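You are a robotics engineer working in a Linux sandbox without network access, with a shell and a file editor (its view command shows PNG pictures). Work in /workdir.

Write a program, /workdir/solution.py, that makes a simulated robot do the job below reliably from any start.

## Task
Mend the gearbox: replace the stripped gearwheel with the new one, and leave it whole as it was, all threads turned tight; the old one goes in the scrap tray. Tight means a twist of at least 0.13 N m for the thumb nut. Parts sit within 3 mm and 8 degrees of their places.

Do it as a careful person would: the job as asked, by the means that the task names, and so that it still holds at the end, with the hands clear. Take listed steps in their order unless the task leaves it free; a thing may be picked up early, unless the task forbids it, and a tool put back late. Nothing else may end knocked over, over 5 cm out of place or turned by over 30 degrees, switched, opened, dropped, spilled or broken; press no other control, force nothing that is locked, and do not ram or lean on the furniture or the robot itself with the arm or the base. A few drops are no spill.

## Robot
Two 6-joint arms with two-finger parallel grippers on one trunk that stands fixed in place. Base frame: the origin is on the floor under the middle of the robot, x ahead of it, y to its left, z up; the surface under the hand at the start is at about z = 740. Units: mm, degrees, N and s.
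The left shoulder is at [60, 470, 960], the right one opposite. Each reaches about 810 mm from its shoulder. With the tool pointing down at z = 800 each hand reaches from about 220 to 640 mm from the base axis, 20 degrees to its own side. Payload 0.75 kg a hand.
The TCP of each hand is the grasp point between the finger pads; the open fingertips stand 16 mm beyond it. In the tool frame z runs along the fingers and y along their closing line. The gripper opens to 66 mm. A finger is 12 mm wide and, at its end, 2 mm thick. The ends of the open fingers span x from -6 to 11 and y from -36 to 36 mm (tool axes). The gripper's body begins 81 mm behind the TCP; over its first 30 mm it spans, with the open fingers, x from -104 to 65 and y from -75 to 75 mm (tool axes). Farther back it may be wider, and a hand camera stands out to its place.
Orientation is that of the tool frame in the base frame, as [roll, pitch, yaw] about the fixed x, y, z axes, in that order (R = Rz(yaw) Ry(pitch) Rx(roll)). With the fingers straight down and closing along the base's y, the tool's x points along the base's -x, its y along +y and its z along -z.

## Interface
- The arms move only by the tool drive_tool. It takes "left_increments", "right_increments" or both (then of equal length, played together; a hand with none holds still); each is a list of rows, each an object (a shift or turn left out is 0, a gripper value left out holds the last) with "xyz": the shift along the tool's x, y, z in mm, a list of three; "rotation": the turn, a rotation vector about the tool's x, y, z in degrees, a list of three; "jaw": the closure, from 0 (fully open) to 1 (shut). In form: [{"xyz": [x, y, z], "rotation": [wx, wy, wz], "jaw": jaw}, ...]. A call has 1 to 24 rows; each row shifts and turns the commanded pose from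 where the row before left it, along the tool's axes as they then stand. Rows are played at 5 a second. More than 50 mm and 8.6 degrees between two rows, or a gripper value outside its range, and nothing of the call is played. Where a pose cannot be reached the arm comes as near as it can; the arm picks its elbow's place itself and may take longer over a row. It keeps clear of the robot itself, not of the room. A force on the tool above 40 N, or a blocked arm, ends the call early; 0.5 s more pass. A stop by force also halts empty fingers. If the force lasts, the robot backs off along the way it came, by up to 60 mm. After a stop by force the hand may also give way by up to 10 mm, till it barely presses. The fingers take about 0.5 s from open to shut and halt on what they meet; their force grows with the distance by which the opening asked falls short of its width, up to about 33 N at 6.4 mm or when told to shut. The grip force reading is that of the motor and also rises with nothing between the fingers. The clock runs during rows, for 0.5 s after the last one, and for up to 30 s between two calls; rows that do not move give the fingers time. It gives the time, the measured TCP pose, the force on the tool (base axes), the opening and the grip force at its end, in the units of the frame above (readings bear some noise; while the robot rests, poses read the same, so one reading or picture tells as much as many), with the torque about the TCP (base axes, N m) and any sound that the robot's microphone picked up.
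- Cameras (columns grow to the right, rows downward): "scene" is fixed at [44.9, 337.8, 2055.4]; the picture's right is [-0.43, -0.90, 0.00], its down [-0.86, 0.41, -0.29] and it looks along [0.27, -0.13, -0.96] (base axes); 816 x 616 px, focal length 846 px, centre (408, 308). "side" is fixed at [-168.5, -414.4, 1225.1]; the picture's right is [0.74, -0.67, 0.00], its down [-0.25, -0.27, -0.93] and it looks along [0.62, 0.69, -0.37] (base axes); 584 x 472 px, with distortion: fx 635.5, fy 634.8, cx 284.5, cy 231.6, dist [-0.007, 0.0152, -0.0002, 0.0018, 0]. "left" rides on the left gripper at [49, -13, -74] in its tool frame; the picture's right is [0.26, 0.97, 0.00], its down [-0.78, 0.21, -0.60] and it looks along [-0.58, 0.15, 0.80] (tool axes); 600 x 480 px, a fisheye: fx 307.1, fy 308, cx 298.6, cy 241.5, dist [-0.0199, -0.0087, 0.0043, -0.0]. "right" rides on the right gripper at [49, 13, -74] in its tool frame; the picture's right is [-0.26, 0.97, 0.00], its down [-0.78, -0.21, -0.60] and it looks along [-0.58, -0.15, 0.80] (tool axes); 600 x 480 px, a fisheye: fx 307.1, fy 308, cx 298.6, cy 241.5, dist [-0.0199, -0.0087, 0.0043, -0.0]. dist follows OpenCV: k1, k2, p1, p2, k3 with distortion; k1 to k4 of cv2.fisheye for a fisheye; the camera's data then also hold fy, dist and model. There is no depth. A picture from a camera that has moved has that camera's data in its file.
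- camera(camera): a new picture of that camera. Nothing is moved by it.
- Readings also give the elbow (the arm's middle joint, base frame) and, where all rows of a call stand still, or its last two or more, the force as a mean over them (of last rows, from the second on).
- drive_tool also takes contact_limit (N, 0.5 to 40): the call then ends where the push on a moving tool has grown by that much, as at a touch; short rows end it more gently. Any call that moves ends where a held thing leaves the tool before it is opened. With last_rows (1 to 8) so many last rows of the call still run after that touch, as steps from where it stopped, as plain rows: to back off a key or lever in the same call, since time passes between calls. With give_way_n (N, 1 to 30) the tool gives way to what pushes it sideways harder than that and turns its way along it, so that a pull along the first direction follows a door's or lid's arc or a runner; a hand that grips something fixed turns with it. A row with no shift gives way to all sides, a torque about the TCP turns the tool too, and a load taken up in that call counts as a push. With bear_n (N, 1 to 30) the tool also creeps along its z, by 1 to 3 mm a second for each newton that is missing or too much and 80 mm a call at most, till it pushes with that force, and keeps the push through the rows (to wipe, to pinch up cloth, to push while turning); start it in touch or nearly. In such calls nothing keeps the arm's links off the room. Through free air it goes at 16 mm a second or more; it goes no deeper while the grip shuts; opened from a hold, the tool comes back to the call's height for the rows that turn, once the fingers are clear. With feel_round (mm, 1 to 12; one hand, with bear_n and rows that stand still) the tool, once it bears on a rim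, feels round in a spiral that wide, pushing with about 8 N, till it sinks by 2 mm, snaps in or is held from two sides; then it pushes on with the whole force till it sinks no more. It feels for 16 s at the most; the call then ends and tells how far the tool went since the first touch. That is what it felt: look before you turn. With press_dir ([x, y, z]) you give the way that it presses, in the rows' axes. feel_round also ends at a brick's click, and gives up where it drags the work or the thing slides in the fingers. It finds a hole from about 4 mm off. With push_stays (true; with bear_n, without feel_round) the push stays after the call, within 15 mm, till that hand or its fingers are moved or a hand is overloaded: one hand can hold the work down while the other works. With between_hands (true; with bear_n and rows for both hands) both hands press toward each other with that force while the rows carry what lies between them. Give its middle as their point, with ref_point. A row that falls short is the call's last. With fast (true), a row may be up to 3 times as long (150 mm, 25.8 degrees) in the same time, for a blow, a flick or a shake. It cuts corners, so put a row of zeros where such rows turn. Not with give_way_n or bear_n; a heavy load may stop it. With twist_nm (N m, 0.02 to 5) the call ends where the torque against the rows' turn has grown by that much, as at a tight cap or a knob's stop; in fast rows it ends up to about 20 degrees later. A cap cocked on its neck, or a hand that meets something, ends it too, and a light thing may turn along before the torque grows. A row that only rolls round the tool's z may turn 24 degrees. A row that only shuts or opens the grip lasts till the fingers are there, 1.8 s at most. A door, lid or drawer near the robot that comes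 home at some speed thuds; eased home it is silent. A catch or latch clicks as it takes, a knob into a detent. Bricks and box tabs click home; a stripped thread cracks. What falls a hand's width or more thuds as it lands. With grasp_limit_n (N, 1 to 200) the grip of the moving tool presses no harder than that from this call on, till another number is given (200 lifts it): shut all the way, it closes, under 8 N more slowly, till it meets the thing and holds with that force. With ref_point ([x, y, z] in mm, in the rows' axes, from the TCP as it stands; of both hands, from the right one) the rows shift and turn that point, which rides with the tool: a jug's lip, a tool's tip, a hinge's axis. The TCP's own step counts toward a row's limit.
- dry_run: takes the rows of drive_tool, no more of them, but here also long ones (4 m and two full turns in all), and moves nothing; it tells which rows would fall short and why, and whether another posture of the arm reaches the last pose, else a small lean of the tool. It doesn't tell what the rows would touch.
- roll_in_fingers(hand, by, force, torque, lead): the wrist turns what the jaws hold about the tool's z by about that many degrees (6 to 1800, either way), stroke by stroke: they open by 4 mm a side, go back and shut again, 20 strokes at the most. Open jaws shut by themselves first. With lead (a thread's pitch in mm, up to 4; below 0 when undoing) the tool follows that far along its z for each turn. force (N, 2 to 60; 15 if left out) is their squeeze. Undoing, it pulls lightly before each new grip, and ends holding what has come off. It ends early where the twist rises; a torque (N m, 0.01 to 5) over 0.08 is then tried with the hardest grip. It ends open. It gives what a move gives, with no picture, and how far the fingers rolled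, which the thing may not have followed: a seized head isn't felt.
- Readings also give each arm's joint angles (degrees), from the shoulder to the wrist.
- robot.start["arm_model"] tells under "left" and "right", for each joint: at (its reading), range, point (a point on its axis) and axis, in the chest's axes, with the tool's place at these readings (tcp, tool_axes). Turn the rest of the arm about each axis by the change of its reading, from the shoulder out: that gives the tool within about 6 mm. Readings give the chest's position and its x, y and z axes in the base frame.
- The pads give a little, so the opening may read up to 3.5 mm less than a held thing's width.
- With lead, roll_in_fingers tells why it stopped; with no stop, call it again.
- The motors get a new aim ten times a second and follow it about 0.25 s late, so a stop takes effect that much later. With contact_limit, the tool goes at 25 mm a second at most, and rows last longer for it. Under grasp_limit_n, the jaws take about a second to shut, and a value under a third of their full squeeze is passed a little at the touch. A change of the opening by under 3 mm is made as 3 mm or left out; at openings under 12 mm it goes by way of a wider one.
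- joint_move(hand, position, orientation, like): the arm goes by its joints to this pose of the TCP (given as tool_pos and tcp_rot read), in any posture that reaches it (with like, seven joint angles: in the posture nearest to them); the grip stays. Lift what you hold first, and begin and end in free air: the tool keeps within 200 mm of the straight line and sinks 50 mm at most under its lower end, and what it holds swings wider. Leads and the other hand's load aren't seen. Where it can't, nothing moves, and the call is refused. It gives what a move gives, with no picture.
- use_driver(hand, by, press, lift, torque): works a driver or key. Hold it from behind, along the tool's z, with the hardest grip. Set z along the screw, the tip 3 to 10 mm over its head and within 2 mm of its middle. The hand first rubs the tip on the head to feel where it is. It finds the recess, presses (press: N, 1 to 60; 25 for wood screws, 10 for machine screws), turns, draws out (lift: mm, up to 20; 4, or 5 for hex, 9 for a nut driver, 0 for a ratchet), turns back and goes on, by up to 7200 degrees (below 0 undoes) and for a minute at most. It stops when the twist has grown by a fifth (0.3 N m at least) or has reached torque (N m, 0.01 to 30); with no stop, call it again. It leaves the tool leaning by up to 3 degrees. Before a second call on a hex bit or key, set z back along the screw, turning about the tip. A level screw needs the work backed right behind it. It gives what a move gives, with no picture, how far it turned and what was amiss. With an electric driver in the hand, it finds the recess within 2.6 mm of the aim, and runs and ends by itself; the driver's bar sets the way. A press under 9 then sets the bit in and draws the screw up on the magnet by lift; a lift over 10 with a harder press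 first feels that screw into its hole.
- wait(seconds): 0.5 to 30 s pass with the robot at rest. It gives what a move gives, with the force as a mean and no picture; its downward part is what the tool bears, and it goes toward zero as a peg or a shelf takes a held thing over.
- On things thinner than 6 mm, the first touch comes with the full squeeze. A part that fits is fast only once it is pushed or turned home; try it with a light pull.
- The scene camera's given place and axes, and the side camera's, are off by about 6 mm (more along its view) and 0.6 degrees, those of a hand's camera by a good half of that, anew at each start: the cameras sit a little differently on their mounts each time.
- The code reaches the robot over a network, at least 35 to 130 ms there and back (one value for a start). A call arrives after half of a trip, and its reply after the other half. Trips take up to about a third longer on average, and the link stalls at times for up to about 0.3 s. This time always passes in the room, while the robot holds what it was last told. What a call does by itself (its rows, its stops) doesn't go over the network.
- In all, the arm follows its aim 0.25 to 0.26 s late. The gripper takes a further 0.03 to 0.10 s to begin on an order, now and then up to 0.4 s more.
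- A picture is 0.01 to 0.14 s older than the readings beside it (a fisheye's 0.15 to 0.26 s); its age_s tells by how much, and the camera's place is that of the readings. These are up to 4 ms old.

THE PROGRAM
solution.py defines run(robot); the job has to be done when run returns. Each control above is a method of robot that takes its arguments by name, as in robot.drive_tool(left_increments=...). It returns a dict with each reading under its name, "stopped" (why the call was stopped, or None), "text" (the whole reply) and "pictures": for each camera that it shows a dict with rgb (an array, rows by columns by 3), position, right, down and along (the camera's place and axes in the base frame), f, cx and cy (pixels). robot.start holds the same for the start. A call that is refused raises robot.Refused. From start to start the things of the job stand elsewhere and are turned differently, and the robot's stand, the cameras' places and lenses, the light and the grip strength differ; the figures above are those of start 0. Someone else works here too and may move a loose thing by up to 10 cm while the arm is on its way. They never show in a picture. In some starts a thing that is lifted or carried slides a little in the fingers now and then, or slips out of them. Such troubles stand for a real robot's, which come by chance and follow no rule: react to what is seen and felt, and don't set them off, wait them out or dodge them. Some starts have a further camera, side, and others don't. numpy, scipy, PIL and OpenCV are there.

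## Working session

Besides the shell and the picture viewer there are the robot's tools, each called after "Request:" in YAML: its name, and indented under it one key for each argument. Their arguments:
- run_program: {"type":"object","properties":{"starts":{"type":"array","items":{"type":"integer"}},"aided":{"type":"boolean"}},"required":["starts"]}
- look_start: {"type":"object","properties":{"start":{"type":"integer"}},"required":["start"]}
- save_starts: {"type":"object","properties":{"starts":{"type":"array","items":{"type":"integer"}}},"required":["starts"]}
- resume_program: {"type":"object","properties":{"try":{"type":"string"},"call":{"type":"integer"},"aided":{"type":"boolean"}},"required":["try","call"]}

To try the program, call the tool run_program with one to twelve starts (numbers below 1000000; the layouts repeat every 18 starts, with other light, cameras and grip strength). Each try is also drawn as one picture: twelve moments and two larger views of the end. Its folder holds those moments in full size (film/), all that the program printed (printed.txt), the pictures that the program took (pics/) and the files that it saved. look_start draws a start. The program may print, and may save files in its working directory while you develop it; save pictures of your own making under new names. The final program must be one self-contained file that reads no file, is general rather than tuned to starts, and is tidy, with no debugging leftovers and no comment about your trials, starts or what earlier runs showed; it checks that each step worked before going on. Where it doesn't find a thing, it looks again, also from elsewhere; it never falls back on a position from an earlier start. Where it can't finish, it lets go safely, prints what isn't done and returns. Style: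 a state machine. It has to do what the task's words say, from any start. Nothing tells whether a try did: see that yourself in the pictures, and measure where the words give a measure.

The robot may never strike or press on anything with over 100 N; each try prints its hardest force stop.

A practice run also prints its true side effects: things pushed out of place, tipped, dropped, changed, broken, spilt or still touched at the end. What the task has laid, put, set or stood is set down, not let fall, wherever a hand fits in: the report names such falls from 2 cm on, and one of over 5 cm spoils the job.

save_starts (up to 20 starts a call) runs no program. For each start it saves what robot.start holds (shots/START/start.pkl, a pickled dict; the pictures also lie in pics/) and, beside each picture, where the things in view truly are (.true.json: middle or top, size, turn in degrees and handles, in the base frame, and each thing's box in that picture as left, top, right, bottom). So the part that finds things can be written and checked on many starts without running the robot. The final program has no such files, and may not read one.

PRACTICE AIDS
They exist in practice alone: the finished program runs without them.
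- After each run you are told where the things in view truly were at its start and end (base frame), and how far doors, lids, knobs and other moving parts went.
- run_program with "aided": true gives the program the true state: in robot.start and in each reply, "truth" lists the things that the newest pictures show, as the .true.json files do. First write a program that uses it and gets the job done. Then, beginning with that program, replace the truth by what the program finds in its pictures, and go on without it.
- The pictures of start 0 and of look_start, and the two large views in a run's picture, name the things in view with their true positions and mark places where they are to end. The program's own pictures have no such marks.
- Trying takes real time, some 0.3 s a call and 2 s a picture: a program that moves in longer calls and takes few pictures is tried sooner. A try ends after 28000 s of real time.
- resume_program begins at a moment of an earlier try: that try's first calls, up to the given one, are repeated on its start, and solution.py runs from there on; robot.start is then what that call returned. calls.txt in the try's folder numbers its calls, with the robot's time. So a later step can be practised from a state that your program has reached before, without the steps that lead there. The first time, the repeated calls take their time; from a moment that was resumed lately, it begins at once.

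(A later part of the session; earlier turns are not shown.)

Request:
run_program:
  starts: [144,139,0,3,5,7,11,12,16,17]
  aided: true

```text
start 144: the program ran to its end; ended at 903 s after 562 calls; force stops 0; side effects: none; picture: runs/056_start144/film.png
truly, at the start (base frame, mm): gearbox bed middle [357.0, 122.0, 799.0], turned -65.0 degrees; idler gear middle [350.0, 137.0, 809.0], turned -65.0 degrees; gearwheel middle [414.0, 327.0, 757.0], turned 135.0 degrees; bearing bar middle [357.0, 122.0, 831.0], turned -65.0 degrees; thumb nut middle [330.0, 178.0, 843.0], turned -65.0 degrees; thumb nut middle [383.0, 66.0, 843.0], turned -65.0 degrees; stripped gearwheel middle [364.0, 106.0, 817.0], turned -65.0 degrees; scrap top [445.0, -42.0, 753.0], turned 149.0 degrees; scrap tray middle [445.0, -42.0, 760.0], turned 149.0 degrees; gearbox work board middle [388.0, 107.0, 744.0], turned -81.0 degrees; gearbox leaflet middle [704.0, 207.0, 873.0], turned -97.0 degrees
truly, at the end (base frame, mm): gearbox bed middle [345.0, 123.0, 799.0], turned -70.0 degrees; idler gear middle [339.0, 139.0, 809.0], turned -70.0 degrees; gearwheel middle [350.0, 107.0, 817.0], turned 165.0 degrees; bearing bar middle [344.0, 123.0, 831.0], turned -70.0 degrees; thumb nut middle [324.0, 182.0, 843.0], turned -151.0 degrees; thumb nut middle [366.0, 65.0, 843.0], turned -121.0 degrees; stripped gearwheel middle [436.0, -29.0, 761.0], turned -69.0 degrees; scrap top [445.0, -42.0, 753.0], turned 149.0 degrees; blue club t-shirt middle [514.0, -415.0, 775.0], its own corners (two of the hem, then the upper outer ends) [[538.0, -475.0, 741.0], [491.0, -424.0, 741.0], [525.0, -309.0, 741.0], [553.0, -390.0, 741.0]], the middle of its top edge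 [536.0, -399.0, 817.0], 17% lying open; gearbox work board middle [388.0, 107.0, 744.0], turned -81.0 degrees
!! 175 stopped in row 8 (left hand): the held thing left the tool; the commanded pose is now the  []
While taking the bearing bar off: the left arm was stopped: stopped in row 8 (left hand): the held thing left the tool; the commanded pose is now the measured one.
The gearbox is mended, its nuts tightened to 0.24 and 0.22 N m; the stripped gearwheel is in the scrap tray.

start 139: the program ran to its end; ended at 1018 s after 626 calls; force stops 0; side effects: none; picture: runs/056_start139/film.png
truly, at the start (base frame, mm): gearbox bed middle [386.0, -7.0, 799.0], turned -121.0 degrees; idler gear middle [395.0, 7.0, 809.0], turned -121.0 degrees; gearwheel middle [422.0, 206.0, 757.0], turned 141.0 degrees; bearing bar middle [386.0, -7.0, 831.0], turned -121.0 degrees; thumb nut middle [418.0, 46.0, 843.0], turned -121.0 degrees; thumb nut middle [354.0, -61.0, 843.0], turned -121.0 degrees; stripped gearwheel middle [377.0, -22.0, 817.0], turned -121.0 degrees; scrap top [395.0, -168.0, 753.0], turned 6.0 degrees; scrap tray middle [395.0, -168.0, 760.0], turned 6.0 degrees; gearbox work board middle [421.0, -18.0, 744.0], turned -91.0 degrees; gearbox leaflet middle [684.0, 8.0, 873.0], turned -83.0 degrees; blue club t-shirt middle [464.0, -465.0, 775.0], its own corners (two of the hem, then the upper outer ends) [[489.0, -525.0, 741.0], [441.0, -474.0, 741.0], [475.0, -359.0, 741.0], [503.0, -440.0, 741.0]], the middle of its top edge [486.0, -449.0, 817.0], 17% lying open
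truly, at the end (base frame, mm): gearbox bed middle [383.0, -2.0, 799.0], turned -120.0 degrees; idler gear middle [392.0, 13.0, 809.0], turned -120.0 degrees; gearwheel middle [375.0, -17.0, 817.0], turned 50.0 degrees; bearing bar middle [384.0, -2.0, 831.0], turned -120.0 degrees; thumb nut middle [414.0, 51.0, 843.0], turned 84.0 degrees; thumb nut middle [352.0, -56.0, 843.0], turned -142.0 degrees; stripped gearwheel middle [395.0, -168.0, 761.0], turned -139.0 degrees; scrap top [396.0, -168.0, 753.0], turned 6.0 degrees; blue club t-shirt middle [464.0, -465.0, 775.0], its own corners (two of the hem, then the upper outer ends) [[489.0, -525.0, 741.0], [441.0, -474.0, 741.0], [475.0, -359.0, 741.0], [503.0, -440.0, 741.0]], the middle of its top edge [486.0, -449.0, 817.0], 17% lying open; scrap tray middle [396.0, -168.0, 760.0], turned 6.0 degrees; tape measure middle [650.0, 554.0, 773.0], turned -115.0 degrees
While fitting the bearing bar: the bearing bar is not where it was.
The gearbox is mended, its nuts tightened to 0.23 and 0.22 N m; the stripped gearwheel is in the scrap tray.

start 0: the program ran to its end; ended at 894 s after 502 calls; force stops 0; side effects: none; picture: runs/056_start0/film.png
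truly, at the start (base frame, mm): gearbox bed middle [357.0, 122.0, 799.0], turned -65.0 degrees; idler gear middle [350.0, 137.0, 809.0], turned -65.0 degrees; gearwheel middle [414.0, 327.0, 757.0], turned 135.0 degrees; bearing bar middle [357.0, 122.0, 831.0], turned -65.0 degrees; thumb nut middle [330.0, 178.0, 843.0], turned -65.0 degrees; thumb nut middle [383.0, 66.0, 843.0], turned -65.0 degrees; stripped gearwheel middle [364.0, 106.0, 817.0], turned -65.0 degrees; scrap top [445.0, -42.0, 753.0], turned 149.0 degrees; scrap tray middle [445.0, -42.0, 760.0], turned 149.0 degrees; gearbox work board middle [388.0, 107.0, 744.0], turned -81.0 degrees; blue club t-shirt middle [514.0, -415.0, 775.0], its own corners (two of the hem, then the upper outer ends) [[539.0, -474.0, 741.0], [491.0, -424.0, 741.0], [525.0, -309.0, 741.0], [553.0, -390.0, 741.0]], the middle of its top edge [536.0, -399.0, 817.0], 17% lying open
truly, at the end (base frame, mm): gearbox bed middle [357.0, 121.0, 799.0], turned -65.0 degrees; idler gear middle [350.0, 137.0, 809.0], turned -65.0 degrees; gearwheel middle [409.0, 319.0, 757.0], turned 136.0 degrees; bearing bar middle [356.0, 472.0, 745.0], turned 1.0 degrees; thumb nut middle [481.0, 434.0, 747.0], turned 106.0 degrees; thumb nut middle [534.0, 406.0, 747.0], turned -116.0 degrees; stripped gearwheel middle [364.0, 106.0, 817.0], turned -65.0 degrees; scrap top [445.0, -42.0, 753.0], turned 149.0 degrees; blue club t-shirt middle [514.0, -415.0, 775.0], its own corners (two of the hem, then the upper outer ends) [[539.0, -474.0, 741.0], [491.0, -424.0, 741.0], [525.0, -309.0, 741.0], [553.0, -390.0, 741.0]], the middle of its top edge [536.0, -399.0, 817.0], 17% lying open; tape measure middle [700.0, 604.0, 773.0],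 turned -115.0 degrees; gearbox work board middle [389.0, 107.0, 744.0], turned -81.0 degrees; gearbox leaflet middle [704.0, 207.0, 873.0], turned -97.0 degrees; enamel mug middle [800.0, 514.0, 780.0], turned -40.0 degrees
before drop: the bearing bar is not where it was
without trouble: 7

start 3: the program ran to its end; ended at 972 s after 547 calls; force stops 0; side effects: none; picture: runs/056_start3/film.png
truly, at the start (base frame, mm): gearbox bed middle [337.0, 58.0, 799.0], turned -82.0 degrees; idler gear middle [335.0, 75.0, 809.0], turned -82.0 degrees; gearwheel middle [460.0, 145.0, 757.0], turned 149.0 degrees; bearing bar middle [337.0, 58.0, 831.0], turned -82.0 degrees; thumb nut middle [329.0, 120.0, 843.0], turned -82.0 degrees; thumb nut middle [346.0, -3.0, 843.0], turned -82.0 degrees; stripped gearwheel middle [340.0, 42.0, 817.0], turned -82.0 degrees; scrap top [417.0, -159.0, 753.0], turned 156.0 degrees; scrap tray middle [417.0, -159.0, 760.0], turned 156.0 degrees; gearbox work board middle [391.0, -10.0, 744.0], turned -82.0 degrees; gearbox leaflet middle [702.0, 39.0, 873.0], turned -95.0 degrees
truly, at the end (base frame, mm): 
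!! 342 stopped in row 6 (left hand): the held thing left the tool; the commanded pose is now the  []
before drop: the left arm was stopped: stopped in row 6 (left hand): the held thing left the tool; the commanded pose is now the measured one
without trouble: 7

start 5: the program ran to its end; ended at 1104 s after 601 calls; force stops 0; side effects: none; picture: runs/056_start5/film.png
truly, at the start (base frame, mm): gearbox bed middle [422.0, 58.0, 799.0], turned -128.0 degrees; idler gear middle [433.0, 71.0, 809.0], turned -128.0 degrees; gearwheel middle [489.0, 256.0, 757.0], turned -156.0 degrees; bearing bar middle [422.0, 58.0, 831.0], turned -128.0 degrees; thumb nut middle [460.0, 107.0, 843.0], turned -128.0 degrees; thumb nut middle [385.0, 9.0, 843.0], turned -128.0 degrees; stripped gearwheel middle [412.0, 44.0, 817.0], turned -128.0 degrees; scrap top [472.0, -118.0, 753.0], turned -108.0 degrees; gearbox work board middle [402.0, 26.0, 744.0], turned -90.0 degrees; scrap tray middle [472.0, -118.0, 760.0], turned -108.0 degrees; gearbox leaflet middle [653.0, 168.0, 873.0], turned -90.0 degrees
truly, at the end (base frame, mm): gearbox bed middle [411.0, 69.0, 799.0], turned -127.0 degrees; idler gear middle [421.0, 83.0, 809.0], turned -127.0 degrees; gearwheel middle [489.0, 255.0, 757.0], turned -156.0 degrees; bearing bar middle [368.0, 366.0, 745.0], turned -18.0 degrees; thumb nut middle [521.0, 469.0, 747.0], turned -165.0 degrees; thumb nut middle [481.0, 339.0, 747.0], turned 175.0 degrees; stripped gearwheel middle [400.0, 56.0, 817.0], turned -127.0 degrees; scrap top [472.0, -118.0, 753.0], turned -108.0 degrees; blue club t-shirt middle [464.0, -465.0, 775.0], its own corners (two of the hem, then the upper outer ends) [[489.0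, -525.0, 741.0], [441.0, -474.0, 741.0], [475.0, -359.0, 741.0], [503.0, -440.0, 741.0]], the middle of its top edge [486.0, -449.0, 817.0], 17% lying open; gearbox leaflet middle [653.0, 168.0, 873.0], turned -90.0 degrees; tape measure middle [650.0, 554.0, 773.0], turned -115.0 degrees; gearbox work board middle [402.0, 26.0, 744.0], turned -90.0 degrees; enamel mug middle [750.0, 464.0, 780.0], turned -40.0 degrees; glue bottle middle [770.0, 564.0, 827.0], turned -80.0 degrees
While taking the bearing bar off: the bearing bar stood on a narrow side.
4 [([426.0, 373.0, 751.0], 90)] -> [] 54 calls
without trouble: 7

start 7: the program ran to its end; ended at 1059 s after 568 calls; force stops 0; side effects: none; picture: runs/056_start7/film.png
truly, at the start (base frame, mm): gearbox bed middle [347.0, 99.0, 799.0], turned -55.0 degrees; idler gear middle [337.0, 112.0, 809.0], turned -55.0 degrees; gearwheel middle [501.0, 230.0, 757.0], turned -21.0 degrees; bearing bar middle [347.0, 99.0, 831.0], turned -55.0 degrees; thumb nut middle [311.0, 149.0, 843.0], turned -55.0 degrees; thumb nut middle [383.0, 48.0, 843.0], turned -55.0 degrees; stripped gearwheel middle [357.0, 85.0, 817.0], turned -55.0 degrees; scrap top [341.0, -84.0, 753.0], turned 92.0 degrees; scrap tray middle [341.0, -84.0, 760.0], turned 92.0 degrees; gearbox work board middle [352.0, 70.0, 744.0], turned -101.0 degrees; gearbox leaflet middle [696.0, 15.0, 873.0], turned -96.0 degrees
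truly, at the end (base frame, mm): 
without trouble: 8

start 11: the program ran to its end; ended at 1106 s after 610 calls; force stops 0; side effects: none; picture: runs/056_start11/film.png
truly, at the start (base frame, mm): gearbox bed middle [407.0, 74.0, 799.0], turned -104.0 degrees; idler gear middle [411.0, 91.0, 809.0], turned -104.0 degrees; gearwheel middle [510.0, 122.0, 757.0], turned -79.0 degrees; bearing bar middle [406.0, 74.0, 831.0], turned -104.0 degrees; thumb nut middle [422.0, 134.0, 843.0], turned -104.0 degrees; thumb nut middle [391.0, 14.0, 843.0], turned -104.0 degrees; stripped gearwheel middle [402.0, 58.0, 817.0], turned -104.0 degrees; scrap top [459.0, -111.0, 753.0], turned -93.0 degrees; scrap tray middle [459.0, -111.0, 760.0], turned -93.0 degrees; gearbox work board middle [428.0, 59.0, 744.0], turned -93.0 degrees; blue club t-shirt middle [514.0, -415.0, 775.0], its own corners (two of the hem, then the upper outer ends) [[538.0, -475.0, 741.0], [491.0, -424.0, 741.0], [525.0, -309.0, 741.0], [553.0, -390.0, 741.0]], the middle of its top edge [536.0, -399.0, 817.0], 17% lying open
truly, at the end (base frame, mm): gearbox bed middle [387.0, 76.0, 799.0], turned -115.0 degrees; idler gear middle [394.0, 92.0, 809.0], turned -115.0 degrees; gearwheel middle [510.0, 122.0, 757.0], turned -79.0 degrees; bearing bar middle [361.0, 409.0, 745.0], turned -10.0 degrees; thumb nut middle [493.0, 395.0, 747.0], turned -127.0 degrees; thumb nut middle [462.0, 343.0, 747.0], turned -129.0 degrees; stripped gearwheel middle [379.0, 61.0, 817.0], turned -115.0 degrees; scrap top [459.0, -111.0, 753.0], turned -93.0 degrees; blue club t-shirt middle [514.0, -415.0, 775.0], its own corners (two of the hem, then the upper outer ends) [[538.0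, -475.0, 741.0], [491.0, -424.0, 741.0], [525.0, -309.0, 741.0], [553.0, -390.0, 741.0]], the middle of its top edge [536.0, -399.0, 817.0], 17% lying open; gearbox work board middle [428.0, 59.0, 744.0], turned -93.0 degrees; tape measure middle [700.0, 604.0, 773.0], turned -115.0 degrees; enamel mug middle [800.0, 514.0, 780.0], turned -40.0 degrees
!! 281 stopped in row 8 (left hand): the held thing left the tool; the commanded pose is now the  ['heard: thud']
While taking the bearing bar off: the left arm was stopped: stopped in row 8 (left hand): the held thing left the tool; the commanded pose is now the measured one.
1 [([417.0, 359.0, 745.0], 180)] -> [([359.0, 409.0, 745.0], 0)] 54 calls
!! 378 stopped in row 6 (left hand): the held thing left the tool; the commanded pose is now the  []
before drop: the left arm was stopped: stopped in row 6 (left hand): the held thing left the tool; the commanded pose is now the measured one
!! 525 stopped in row 7 (left hand): the held thing left the tool; the commanded pose is now the  []
While taking the bearing bar off: the left arm was stopped: stopped in row 7 (left hand): the held thing left the tool; the commanded pose is now the measured one.
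6 [([319.0, 482.0, 745.0], 0)] -> [([360.0, 409.0, 745.0], 0)] 57 calls
without trouble: 5

start 12: the program ran to its end; ended at 961 s after 529 calls; force stops 0; side effects: none; picture: runs/056_start12/film.png
truly, at the start (base frame, mm): gearbox bed middle [384.0, 77.0, 799.0], turned -83.0 degrees; idler gear middle [382.0, 94.0, 809.0], turned -83.0 degrees; gearwheel middle [411.0, 267.0, 757.0], turned 91.0 degrees; bearing bar middle [384.0, 77.0, 831.0], turned -83.0 degrees; thumb nut middle [377.0, 139.0, 843.0], turned -83.0 degrees; thumb nut middle [392.0, 15.0, 843.0], turned -83.0 degrees; stripped gearwheel middle [386.0, 60.0, 817.0], turned -83.0 degrees; scrap top [398.0, -131.0, 753.0], turned -100.0 degrees; scrap tray middle [398.0, -131.0, 760.0], turned -100.0 degrees; gearbox work board middle [389.0, 42.0, 744.0], turned -100.0 degrees; gearbox leaflet middle [671.0, 192.0, 873.0], turned -90.0 degrees; blue club t-shirt middle [464.0, -415.0, 775.0], its own corners (two of the hem, then the upper outer ends) [[488.0, -475.0, 741.0], [441.0, -424.0, 741.0], [475.0, -309.0, 741.0], [503.0, -390.0, 741.0]], the middle of its top edge [486.0, -399.0, 817.0], 17% lying open
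truly, at the end (base frame, mm): gearbox bed middle [369.0, 87.0, 799.0], turned -86.0 degrees; idler gear middle [368.0, 104.0, 809.0], turned -86.0 degrees; gearwheel middle [422.0, 257.0, 757.0], turned 94.0 degrees; bearing bar middle [369.0, 410.0, 745.0], turned -10.0 degrees; thumb nut middle [479.0, 320.0, 747.0], turned -115.0 degrees; thumb nut middle [535.0, 406.0, 747.0], turned 68.0 degrees; stripped gearwheel middle [370.0, 70.0, 817.0], turned -86.0 degrees; scrap top [398.0, -131.0, 753.0], turned -100.0 degrees; blue club t-shirt middle [464.0, -415.0, 775.0], its own corners (two of the hem, then the upper outer ends) [[488.0, -475.0, 741.0], [441.0, -424.0, 741.0], [475.0, -309.0, 741.0], [503.0, -390.0, 741.0]], the middle of its top edge [486.0, -399.0, 817.0], 17% lying open; tape measure middle [650.0, 604.0, 773.0], turned -115.0 degrees; gearbox leaflet middle [671.0, 192.0, 873.0], turned -90.0 degrees; gearbox work board middle [389.0, 41.0, 744.0], turned -100.0 degrees; enamel mug middle [750.0, 514.0, 780.0], turned -40.0 degrees; scrap tray middle [398.0, -131.0, 760.0], turned -100.0 degrees; glue bottle middle [770.0, 614.0, 827.0], turned -80.0 degrees
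before drop: the bearing bar is not where it was
without trouble: 7

start 16: the program ran to its end; ended at 1182 s after 616 calls; force stops 0; side effects: none; picture: runs/056_start16/film.png
truly, at the start (base frame, mm): gearbox bed middle [355.0, 87.0, 799.0], turned -70.0 degrees; idler gear middle [349.0, 103.0, 809.0], turned -70.0 degrees; gearwheel middle [410.0, 245.0, 757.0], turned 40.0 degrees; bearing bar middle [355.0, 87.0, 831.0], turned -70.0 degrees; thumb nut middle [334.0, 146.0, 843.0], turned -70.0 degrees; thumb nut middle [376.0, 29.0, 843.0], turned -70.0 degrees; stripped gearwheel middle [361.0, 71.0, 817.0], turned -70.0 degrees; scrap top [349.0, -108.0, 753.0], turned -14.0 degrees; scrap tray middle [349.0, -108.0, 760.0], turned -14.0 degrees; gearbox work board middle [325.0, 53.0, 744.0], turned -87.0 degrees; gearbox leaflet middle [662.0, 47.0, 873.0], turned -85.0 degrees; tape measure middle [650.0, 604.0, 773.0], turned -115.0 degrees; enamel mug middle [750.0, 514.0, 780.0], turned -40.0 degrees; blue club t-shirt middle [464.0, -415.0, 775.0], its own corners (two of the hem, then the upper outer ends) [[488.0, -475.0, 741.0], [441.0, -424.0, 741.0], [475.0, -309.0, 741.0], [503.0, -390.0, 741.0]], the middle of its top edge [486.0, -399.0, 817.0], 17% lying open
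truly, at the end (base frame, mm): gearbox bed middle [352.0, 88.0, 799.0], turned -72.0 degrees; idler gear middle [347.0, 104.0, 809.0], turned -72.0 degrees; gearwheel middle [410.0, 245.0, 757.0], turned 40.0 degrees; bearing bar middle [378.0, 425.0, 745.0], turned 97.0 degrees; thumb nut middle [454.0, 327.0, 747.0], turned -140.0 degrees; thumb nut middle [497.0, 396.0, 747.0], turned -122.0 degrees; stripped gearwheel middle [357.0, 72.0, 817.0], turned -72.0 degrees; scrap top [349.0, -108.0, 753.0], turned -14.0 degrees; blue club t-shirt middle [464.0, -415.0, 775.0], its own corners (two of the hem, then the upper outer ends) [[488.0, -475.0, 741.0], [441.0, -424.0, 741.0], [475.0, -309.0, 741.0], [503.0, -390.0, 741.0]], the middle of its top edge [486.0, -399.0, 817.0], 17% lying open; tape measure middle [650.0, 604.0, 773.0], turned -115.0 degrees; enamel mug middle [750.0, 514.0, 780.0], turned -40.0 degrees; gearbox work board middle [325.0, 53.0, 744.0], turned -87.0 degrees; glue bottle middle [770.0, 614.0, 827.0], turned -80.0 degrees; scrap tray middle [349.0, -108.0, 760.0], turned -14.0 degrees
While taking the bearing bar off: the bearing bar is not where it was.
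0 [([426.0, 463.0, 745.0], 180)] -> [([380.0, 429.0, 745.0], 180)] 46 calls
While taking the bearing bar off: the bearing bar stood on a narrow side.
2 [([417.0, 437.0, 751.0], 90)] -> [([379.0, 425.0, 745.0], 0)] 54 calls
without trouble: 6

start 17: the program ran to its end; ended at 791 s after 456 calls; force stops 10, the hardest at 47 N; side effects: none; picture: runs/056_start17/film.png
truly, at the start (base frame, mm): gearbox bed middle [326.0, 200.0, 799.0], turned -86.0 degrees; idler gear middle [325.0, 217.0, 809.0], turned -86.0 degrees; gearwheel middle [436.0, 254.0, 757.0], turned -82.0 degrees; bearing bar middle [326.0, 200.0, 831.0], turned -86.0 degrees; thumb nut middle [322.0, 262.0, 843.0], turned -86.0 degrees; thumb nut middle [330.0, 138.0, 843.0], turned -86.0 degrees; stripped gearwheel middle [327.0, 183.0, 817.0], turned -86.0 degrees; scrap top [457.0, -46.0, 753.0], turned -12.0 degrees; gearbox work board middle [395.0, 67.0, 744.0], turned -88.0 degrees; scrap tray middle [457.0, -46.0, 760.0], turned -12.0 degrees; gearbox leaflet middle [684.0, 144.0, 873.0], turned -101.0 degrees
truly, at the end (base frame, mm): gearbox bed middle [326.0, 194.0, 799.0], turned -88.0 degrees; idler gear middle [326.0, 211.0, 809.0], turned -88.0 degrees; gearwheel middle [437.0, 252.0, 757.0], turned -82.0 degrees; bearing bar middle [343.0, 317.0, 750.0], turned -12.0 degrees; thumb nut middle [504.0, 391.0, 747.0], turned 174.0 degrees; thumb nut middle [525.0, 459.0, 747.0], turned -178.0 degrees; stripped gearwheel middle [327.0, 177.0, 817.0], turned -88.0 degrees; scrap top [458.0, -48.0, 753.0], turned -12.0 degrees; blue club t-shirt middle [464.0, -465.0, 775.0], its own corners (two of the hem, then the upper outer ends) [[488.0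, -525.0, 741.0], [441.0, -474.0, 741.0], [475.0, -359.0, 741.0], [503.0, -440.0, 741.0]], the middle of its top edge [486.0, -449.0, 817.0], 17% lying open; tape measure middle [650.0, 554.0, 773.0], turned -115.0 degrees
t at 47 N (the readings []
While taking the bearing bar off: the left arm was stopped: stopped in row 6 (left hand): the force on the tool passed its limit at 47 N (the readings are from after the stop); the commanded pose is now the measured one.
!! 380 stopped in row 6 (left hand): the force on the tool passed its limit at 40 N (the readings []
While taking the bearing bar off: the left arm was stopped: stopped in row 6 (left hand): the force on the tool passed its limit at 40 N (the readings are from after the stop); the commanded pose is now the measured one.
!! 394 stopped in row 6 (left hand): the force on the tool passed its limit at 40 N (the readings []
While taking the bearing bar off: the left arm was stopped: stopped in row 6 (left hand): the force on the tool passed its limit at 40 N (the readings are from after the stop); the commanded pose is now the measured one.
!! 408 stopped in row 6 (left hand): the force on the tool passed its limit at 40 N (the readings []
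While taking the bearing bar off: the left arm was stopped: stopped in row 6 (left hand): the force on the tool passed its limit at 40 N (the readings are from after the stop); the commanded pose is now the measured one.
!! 422 stopped in row 6 (left hand): the force on the tool passed its limit at 40 N (the readings []
While taking the bearing bar off: the left arm was stopped: stopped in row 6 (left hand): the force on the tool passed its limit at 40 N (the readings are from after the stop); the commanded pose is now the measured one.
!! 436 stopped in row 6 (left hand): the force on the tool passed its limit at 41 N (the readings []
While taking the bearing bar off: the left arm was stopped: stopped in row 6 (left hand): the force on the tool passed its limit at 41 N (the readings are from after the stop); the commanded pose is now the measured one.
!! 450 stopped in row 6 (left hand): the force on the tool passed its limit at 40 N (the readings []
While taking the bearing bar off: the left arm was stopped: stopped in row 6 (left hand): the force on the tool passed its limit at 40 N (the readings are from after the stop); the commanded pose is now the measured one.
Not done: taking the bearing bar off; putting the stripped gearwheel in the scrap tray; fitting the new gearwheel; fitting the bearing bar; screwing the thumb nuts tight; checking the mended gearbox; putting the gearbox back.
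2 [([343.0, 317.0, 750.0], 10)] -> [([343.0, 317.0, 750.0], 10)] 144 calls
without trouble: 1
```

```bash
cd /workdir/dev; ls; wc -l p*.py
```

```text
P.pkl
__pycache__
build.py
cal.py
cal2.py
cand_046.py
cand_048.py
cand_052.py
cand_054.py
ck_bar.pkl
ck_gear.pkl
ck_gearon.pkl
ck_n0.pkl
ck_n1.pkl
ck_new.pkl
ck_nuton.pkl
ck_pin.pkl
ck_u6.pkl
ck_u9.pkl
dev.py
devlog.py
ed.py
fing.pkl
good_033.py
k0.py
mont.py
old
p1_geom.py
p2_vision.py
p3_arm.py
p4_parts.py
p5_find.py
p6_hand.py
p7_job.py
p8_states.py
pick.py
stub.py
summ.py
t1.py
t10.py
t11.py
t12.py
t13.py
t14.py
t15.py
t16.py
t17.py
t18.py
t19.py
t2.py
t20.py
t21.py
t22.py
t23.py
t24.py
t25.py
t26.py
t27.py
t28.py
t29.py
t3.py
t30.py
t31.py
t32.py
t33.py
t34.py
t35.py
t36.py
t37.py
t38.py
t39.py
t4.py
t40.py
t41.py
t5.py
t6.py
t7.py
t8.py
t9.py
v0.py
v1.py
view.py
x0.py
   100 p1_geom.py
   333 p2_vision.py
   285 p3_arm.py
    58 p4_parts.py
   176 p5_find.py
    67 p6_hand.py
   712 p7_job.py
   384 p8_states.py
    10 pick.py
  2125 total
```

```bash
cd /workdir; ls runs | tail -30; ls runs/056_start17 | head -50; tail -80 runs/056_start17/log.txt
```

```text
054_start131
054_start132
054_start133
054_start134
054_start135
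054_start136
054_start137
054_start138
055_start139
055_start140
055_start141
055_start142
055_start143
055_start144
055_start145
055_start146
055_start147
055_start148
055_start149
055_start150
056_start0
056_start11
056_start12
056_start139
056_start144
056_start16
056_start17
056_start3
056_start5
056_start7
calls.txt
ck_0000_GET_READY.pkl
ck_0016_SURVEY.pkl
ck_0027_DRAW_NEAR.pkl
ck_0027_REMOVE_NUTS.pkl
ck_0172_REMOVE_BAR.pkl
ck_0193_D0.pkl
ck_0193_REMOVE_BAR.pkl
ck_0242_D1.pkl
ck_0242_REMOVE_BAR.pkl
ck_0259_RECOVER.pkl
ck_0264_REMOVE_BAR.pkl
ck_0312_D2.pkl
ck_0312_REMOVE_BAR.pkl
ck_0326_RECOVER.pkl
ck_0331_REMOVE_BAR.pkl
ck_0340_RECOVER.pkl
ck_0345_REMOVE_BAR.pkl
ck_0354_RECOVER.pkl
ck_0359_REMOVE_BAR.pkl
ck_0368_RECOVER.pkl
ck_0373_REMOVE_BAR.pkl
ck_0382_RECOVER.pkl
ck_0387_REMOVE_BAR.pkl
ck_0396_RECOVER.pkl
ck_0401_REMOVE_BAR.pkl
ck_0410_RECOVER.pkl
ck_0415_REMOVE_BAR.pkl
ck_0424_RECOVER.pkl
ck_0429_REMOVE_BAR.pkl
ck_0438_RECOVER.pkl
ck_0443_REMOVE_BAR.pkl
ck_0451_GIVE_UP.pkl
film
film.png
log.txt
moves.pkl
pics
printed.txt
shots
solution.py
  TRUE [('gearbox bed', [326.0, 197.0, 799.0], -87.0, 0), ('gearwheel', [437.0, 253.0, 757.0], -82.0, 0), ('bearing bar', [343.0, 317.0, 750.0], -12.0, 10), ('thumb nut', [504.0, 391.0, 747.0], 174.0, 0), ('thumb nut', [525.0, 459.0, 747.0], -178.0, 0), ('stripped gearwheel', [327.0, 181.0, 817.0], -87.0, 0), ('scrap tray', [457.0, -47.0, 760.0], -12.0, 0)]
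== REMOVE_BAR call 345 clock 649.60
   spot bearing bar 0.85 [ -0.4   -0.73  -0.37  -5.68   0.16 179.78]
   spot new gearwheel 0.78 [ 0.97 -0.87 -2.26 -0.16 -0.42  0.  ]
   grasp cost 34.15
   closer 0.82 [ 0.16  0.32  0.19 -0.92 -0.54  0.17]
   closer 0.67 [ 0.24  0.25  0.05  0.76 -0.6  -0.06]
  !! 352 659.50 stopped in row 6 (left hand): the force on the tool passed its limit at 40 N (the readings are from after the stop); the commanded pose is now the measured one []
TROUBLE the left arm was stopped: stopped in row 6 (left hand): the force on the tool passed its limit at 40 N (the readings are from after the stop); the commanded pose is now the measured one
== RECOVER call 353 clock 660.30
  TRUE [('gearbox bed', [326.0, 196.0, 799.0], -87.0, 0), ('gearwheel', [437.0, 253.0, 757.0], -82.0, 0), ('bearing bar', [343.0, 317.0, 750.0], -12.0, 10), ('thumb nut', [504.0, 391.0, 747.0], 174.0, 0), ('thumb nut', [525.0, 459.0, 747.0], -178.0, 0), ('stripped gearwheel', [326.0, 179.0, 817.0], -87.0, 0), ('scrap tray', [457.0, -47.0, 760.0], -12.0, 0)]
== REMOVE_BAR call 359 clock 667.20
   spot bearing bar 0.86 [ -0.8   -0.51   0.19  -5.17   1.42 179.74]
   spot new gearwheel 0.79 [-1.31  0.49  1.65 -0.08  0.4  -0.  ]
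   grasp cost 34.76
   closer 0.76 [ 0.77  0.39 -0.12  0.67 -1.32  0.11]
   closer 0.70 [ 0.03  0.14  0.04  0.13 -0.23  0.02]
  !! 366 677.10 stopped in row 6 (left hand): the force on the tool passed its limit at 47 N (the readings are from after the stop); the commanded pose is now the measured one []
TROUBLE the left arm was stopped: stopped in row 6 (left hand): the force on the tool passed its limit at 47 N (the readings are from after the stop); the commanded pose is now the measured one
== RECOVER call 367 clock 678.00
  TRUE [('gearbox bed', [326.0, 195.0, 799.0], -88.0, 0), ('gearwheel', [437.0, 253.0, 757.0], -82.0, 0), ('bearing bar', [343.0, 317.0, 750.0], -12.0, 10), ('thumb nut', [504.0, 391.0, 747.0], 174.0, 0), ('thumb nut', [525.0, 459.0, 747.0], -178.0, 0), ('stripped gearwheel', [326.0, 178.0, 817.0], -88.0, 0), ('scrap tray', [457.0, -48.0, 760.0], -12.0, 0)]
== REMOVE_BAR call 373 clock 684.90
   spot bearing bar 0.84 [ -0.57  -0.73   0.08  -5.44  -0.05 179.87]
   spot new gearwheel 0.78 [-0.29 -0.16  0.77  0.31  0.14 -0.  ]
   grasp cost 34.10
   closer 0.80 [ 0.33  0.54 -0.37  0.36 -1.07  0.04]
   closer 0.74 [ 0.21 -0.24  0.14 -1.2  -0.08 -0.02]
  !! 380 695.20 stopped in row 6 (left hand): the force on the tool passed its limit at 40 N (the readings are from after the stop); the commanded pose is now the measured one []
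TROUBLE the left arm was stopped: stopped in row 6 (left hand): the force on the tool passed its limit at 40 N (the readings are from after the stop); the commanded pose is now the measured one
== RECOVER call 381 clock 696.10
  TRUE [('gearbox bed', [326.0, 195.0, 799.0], -88.0, 0), ('gearwheel', [437.0, 253.0, 757.0], -82.0, 0), ('bearing bar', [343.0, 317.0, 750.0], -12.0, 10), ('thumb nut', [504.0, 391.0, 747.0], 174.0, 0), ('thumb nut', [525.0, 459.0, 747.0], -178.0, 0), ('stripped gearwheel', [326.0, 178.0, 817.0], -88.0, 0), ('scrap tray', [457.0, -48.0, 760.0], -12.0, 0)]
== REMOVE_BAR call 387 clock 702.90
   spot bearing bar 0.82 [  -0.68   -0.27   -0.09    5.05   -2.5  -179.84]
   spot new gearwheel 0.80 [ 0.12 -0.01 -0.28 -0.08 -0.09  0.  ]
   grasp cost 34.28
   closer 0.79 [ 0.47  0.53 -0.01  0.62 -1.14 -0.04]
   closer 0.70 [ 0.29 -0.18  0.25 -1.09  0.07 -0.06]
  !! 394 712.80 stopped in row 6 (left hand): the force on the tool passed its limit at 40 N (the readings are from after the stop); the commanded pose is now the measured one []
TROUBLE the left arm was stopped: stopped in row 6 (left hand): the force on the tool passed its limit at 40 N (the readings are from after the stop); the commanded pose is now the measured one
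== RECOVER call 395 clock 713.60
  TRUE [('gearbox bed', [326.0, 194.0, 799.0], -88.0, 0), ('gearwheel', [437.0, 252.0, 757.0], -82.0, 0), ('bearing bar', [343.0, 317.0, 750.0], -12.0, 10), ('thumb nut', [504.0, 391.0, 747.0], 174.0, 0), ('thumb nut', [525.0, 459.0, 747.0], -178.0, 0), ('stripped gearwheel', [327.0, 178.0, 817.0], -88.0, 0), ('scrap tray', [457.0, -48.0, 760.0], -12.0, 0)]
== REMOVE_BAR call 401 clock 720.60
   spot bearing bar 0.85 [ -0.63  -0.34   0.2   -4.89   1.87 179.89]
   spot new gearwheel 0.76 [ 1.41 -1.07 -1.98 -0.08 -0.49  0.  ]
   grasp cost 34.15
   closer 0.81 [ 0.57  0.35 -0.29  0.3  -1.21  0.02]
   closer 0.71 [ 0.08  0.12 -0.18  0.08 -0.29  0.01]
  !! 408 730.20 stopped in row 6 (left hand): the force on the tool passed its limit at 40 N (the readings are from after the stop); the commanded pose is now the measured one []
TROUBLE the left arm was stopped: stopped in row 6 (left hand): the force on the tool passed its limit at 40 N (the readings are from after the stop); the commanded pose is now the measured one
== RECOVER call 409 clock 731.10
  TRUE [('gearbox bed', [326.0, 194.0, 799.0], -88.0, 0), ('gearwheel', [437.0, 252.0, 757.0], -82.0, 0), ('bearing bar', [343.0, 317.0, 750.0], -12.0, 10), ('thumb nut', [504.0, 391.0, 747.0], 174.0, 0), ('thumb nut', [525.0, 459.0, 747.0], -178.0, 0), ('stripped gearwheel', [327.0, 177.0, 817.0], -88.0, 0), ('scrap tray', [457.0, -48.0, 760.0], -12.0, 0)]
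== REMOVE_BAR call 415 clock 737.90
   spot bearing bar 0.84 [  -0.69   -0.59   -0.01    5.33   -0.57 -179.86]
   spot new gearwheel 0.79 [-1.65  0.86  2.46  0.14  0.72 -0.  ]
   grasp cost 34.05
   closer 0.83 [ 0.21  0.92  0.11  0.32 -1.08  0.01]
   closer 0.72 [ 0.38 -0.76  0.46 -1.08 -0.09 -0.  ]
  !! 422 747.40 stopped in row 6 (left hand): the force on the tool passed its limit at 40 N (the readings are from after the stop); the commanded pose is now the measured one []
TROUBLE the left arm was stopped: stopped in row 6 (left hand): the force on the tool passed its limit at 40 N (the readings are from after the stop); the commanded pose is now the measured one
== RECOVER call 423 clock 748.30
  TRUE [('gearbox bed', [326.0, 194.0, 799.0], -88.0, 0), ('gearwheel', [437.0, 252.0, 757.0], -82.0, 0), ('bearing bar', [343.0, 317.0, 750.0], -12.0, 10), ('thumb nut', [504.0, 391.0, 747.0], 174.0, 0), ('thumb nut', [525.0, 459.0, 747.0], -178.0, 0), ('stripped gearwheel', [327.0, 177.0, 817.0], -88.0, 0), ('scrap tray', [458.0, -48.0, 760.0], -12.0, 0)]
== REMOVE_BAR call 429 clock 755.00
   spot bearing bar 0.85 [ -0.28  -0.14  -0.71  -4.75   2.27 179.75]
   spot new gearwheel 0.78 [ 0.4  -0.1  -0.22 -0.06 -0.23  0.  ]
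   grasp cost 34.15
   closer 0.80 [ 0.31  0.68 -0.04  0.45 -1.33  0.14]
   closer 0.70 [ 0.02 -0.19  0.43 -0.18 -0.06 -0.01]
  !! 436 764.80 stopped in row 6 (left hand): the force on the tool passed its limit at 41 N (the readings are from after the stop); the commanded pose is now the measured one []
TROUBLE the left arm was stopped: stopped in row 6 (left hand): the force on the tool passed its limit at 41 N (the readings are from after the stop); the commanded pose is now the measured one
== RECOVER call 437 clock 765.70
  TRUE [('gearbox bed', [326.0, 194.0, 799.0], -88.0, 0), ('gearwheel', [437.0, 252.0, 757.0], -82.0, 0), ('bearing bar', [343.0, 317.0, 750.0], -12.0, 10), ('thumb nut', [504.0, 391.0, 747.0], 174.0, 0), ('thumb nut', [525.0, 459.0, 747.0], -178.0, 0), ('stripped gearwheel', [327.0, 177.0, 817.0], -88.0, 0), ('scrap tray', [458.0, -48.0, 760.0], -12.0, 0)]
== REMOVE_BAR call 443 clock 772.50
   spot bearing bar 0.85 [ -0.55  -0.28   0.19  -5.2    0.63 179.87]
   spot new gearwheel 0.79 [ 0.8  -0.15 -1.14  0.27 -0.34  0.  ]
   grasp cost 34.00
   closer 0.82 [ 0.46 -0.29 -0.33 -0.98 -0.98  0.13]
   closer 0.69 [ 0.21  0.4  -0.09  0.66 -0.34 -0.02]
  !! 450 782.40 stopped in row 6 (left hand): the force on the tool passed its limit at 40 N (the readings are from after the stop); the commanded pose is now the measured one []
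TROUBLE the left arm was stopped: stopped in row 6 (left hand): the force on the tool passed its limit at 40 N (the readings are from after the stop); the commanded pose is now the measured one
== GIVE_UP call 451 clock 783.20
```

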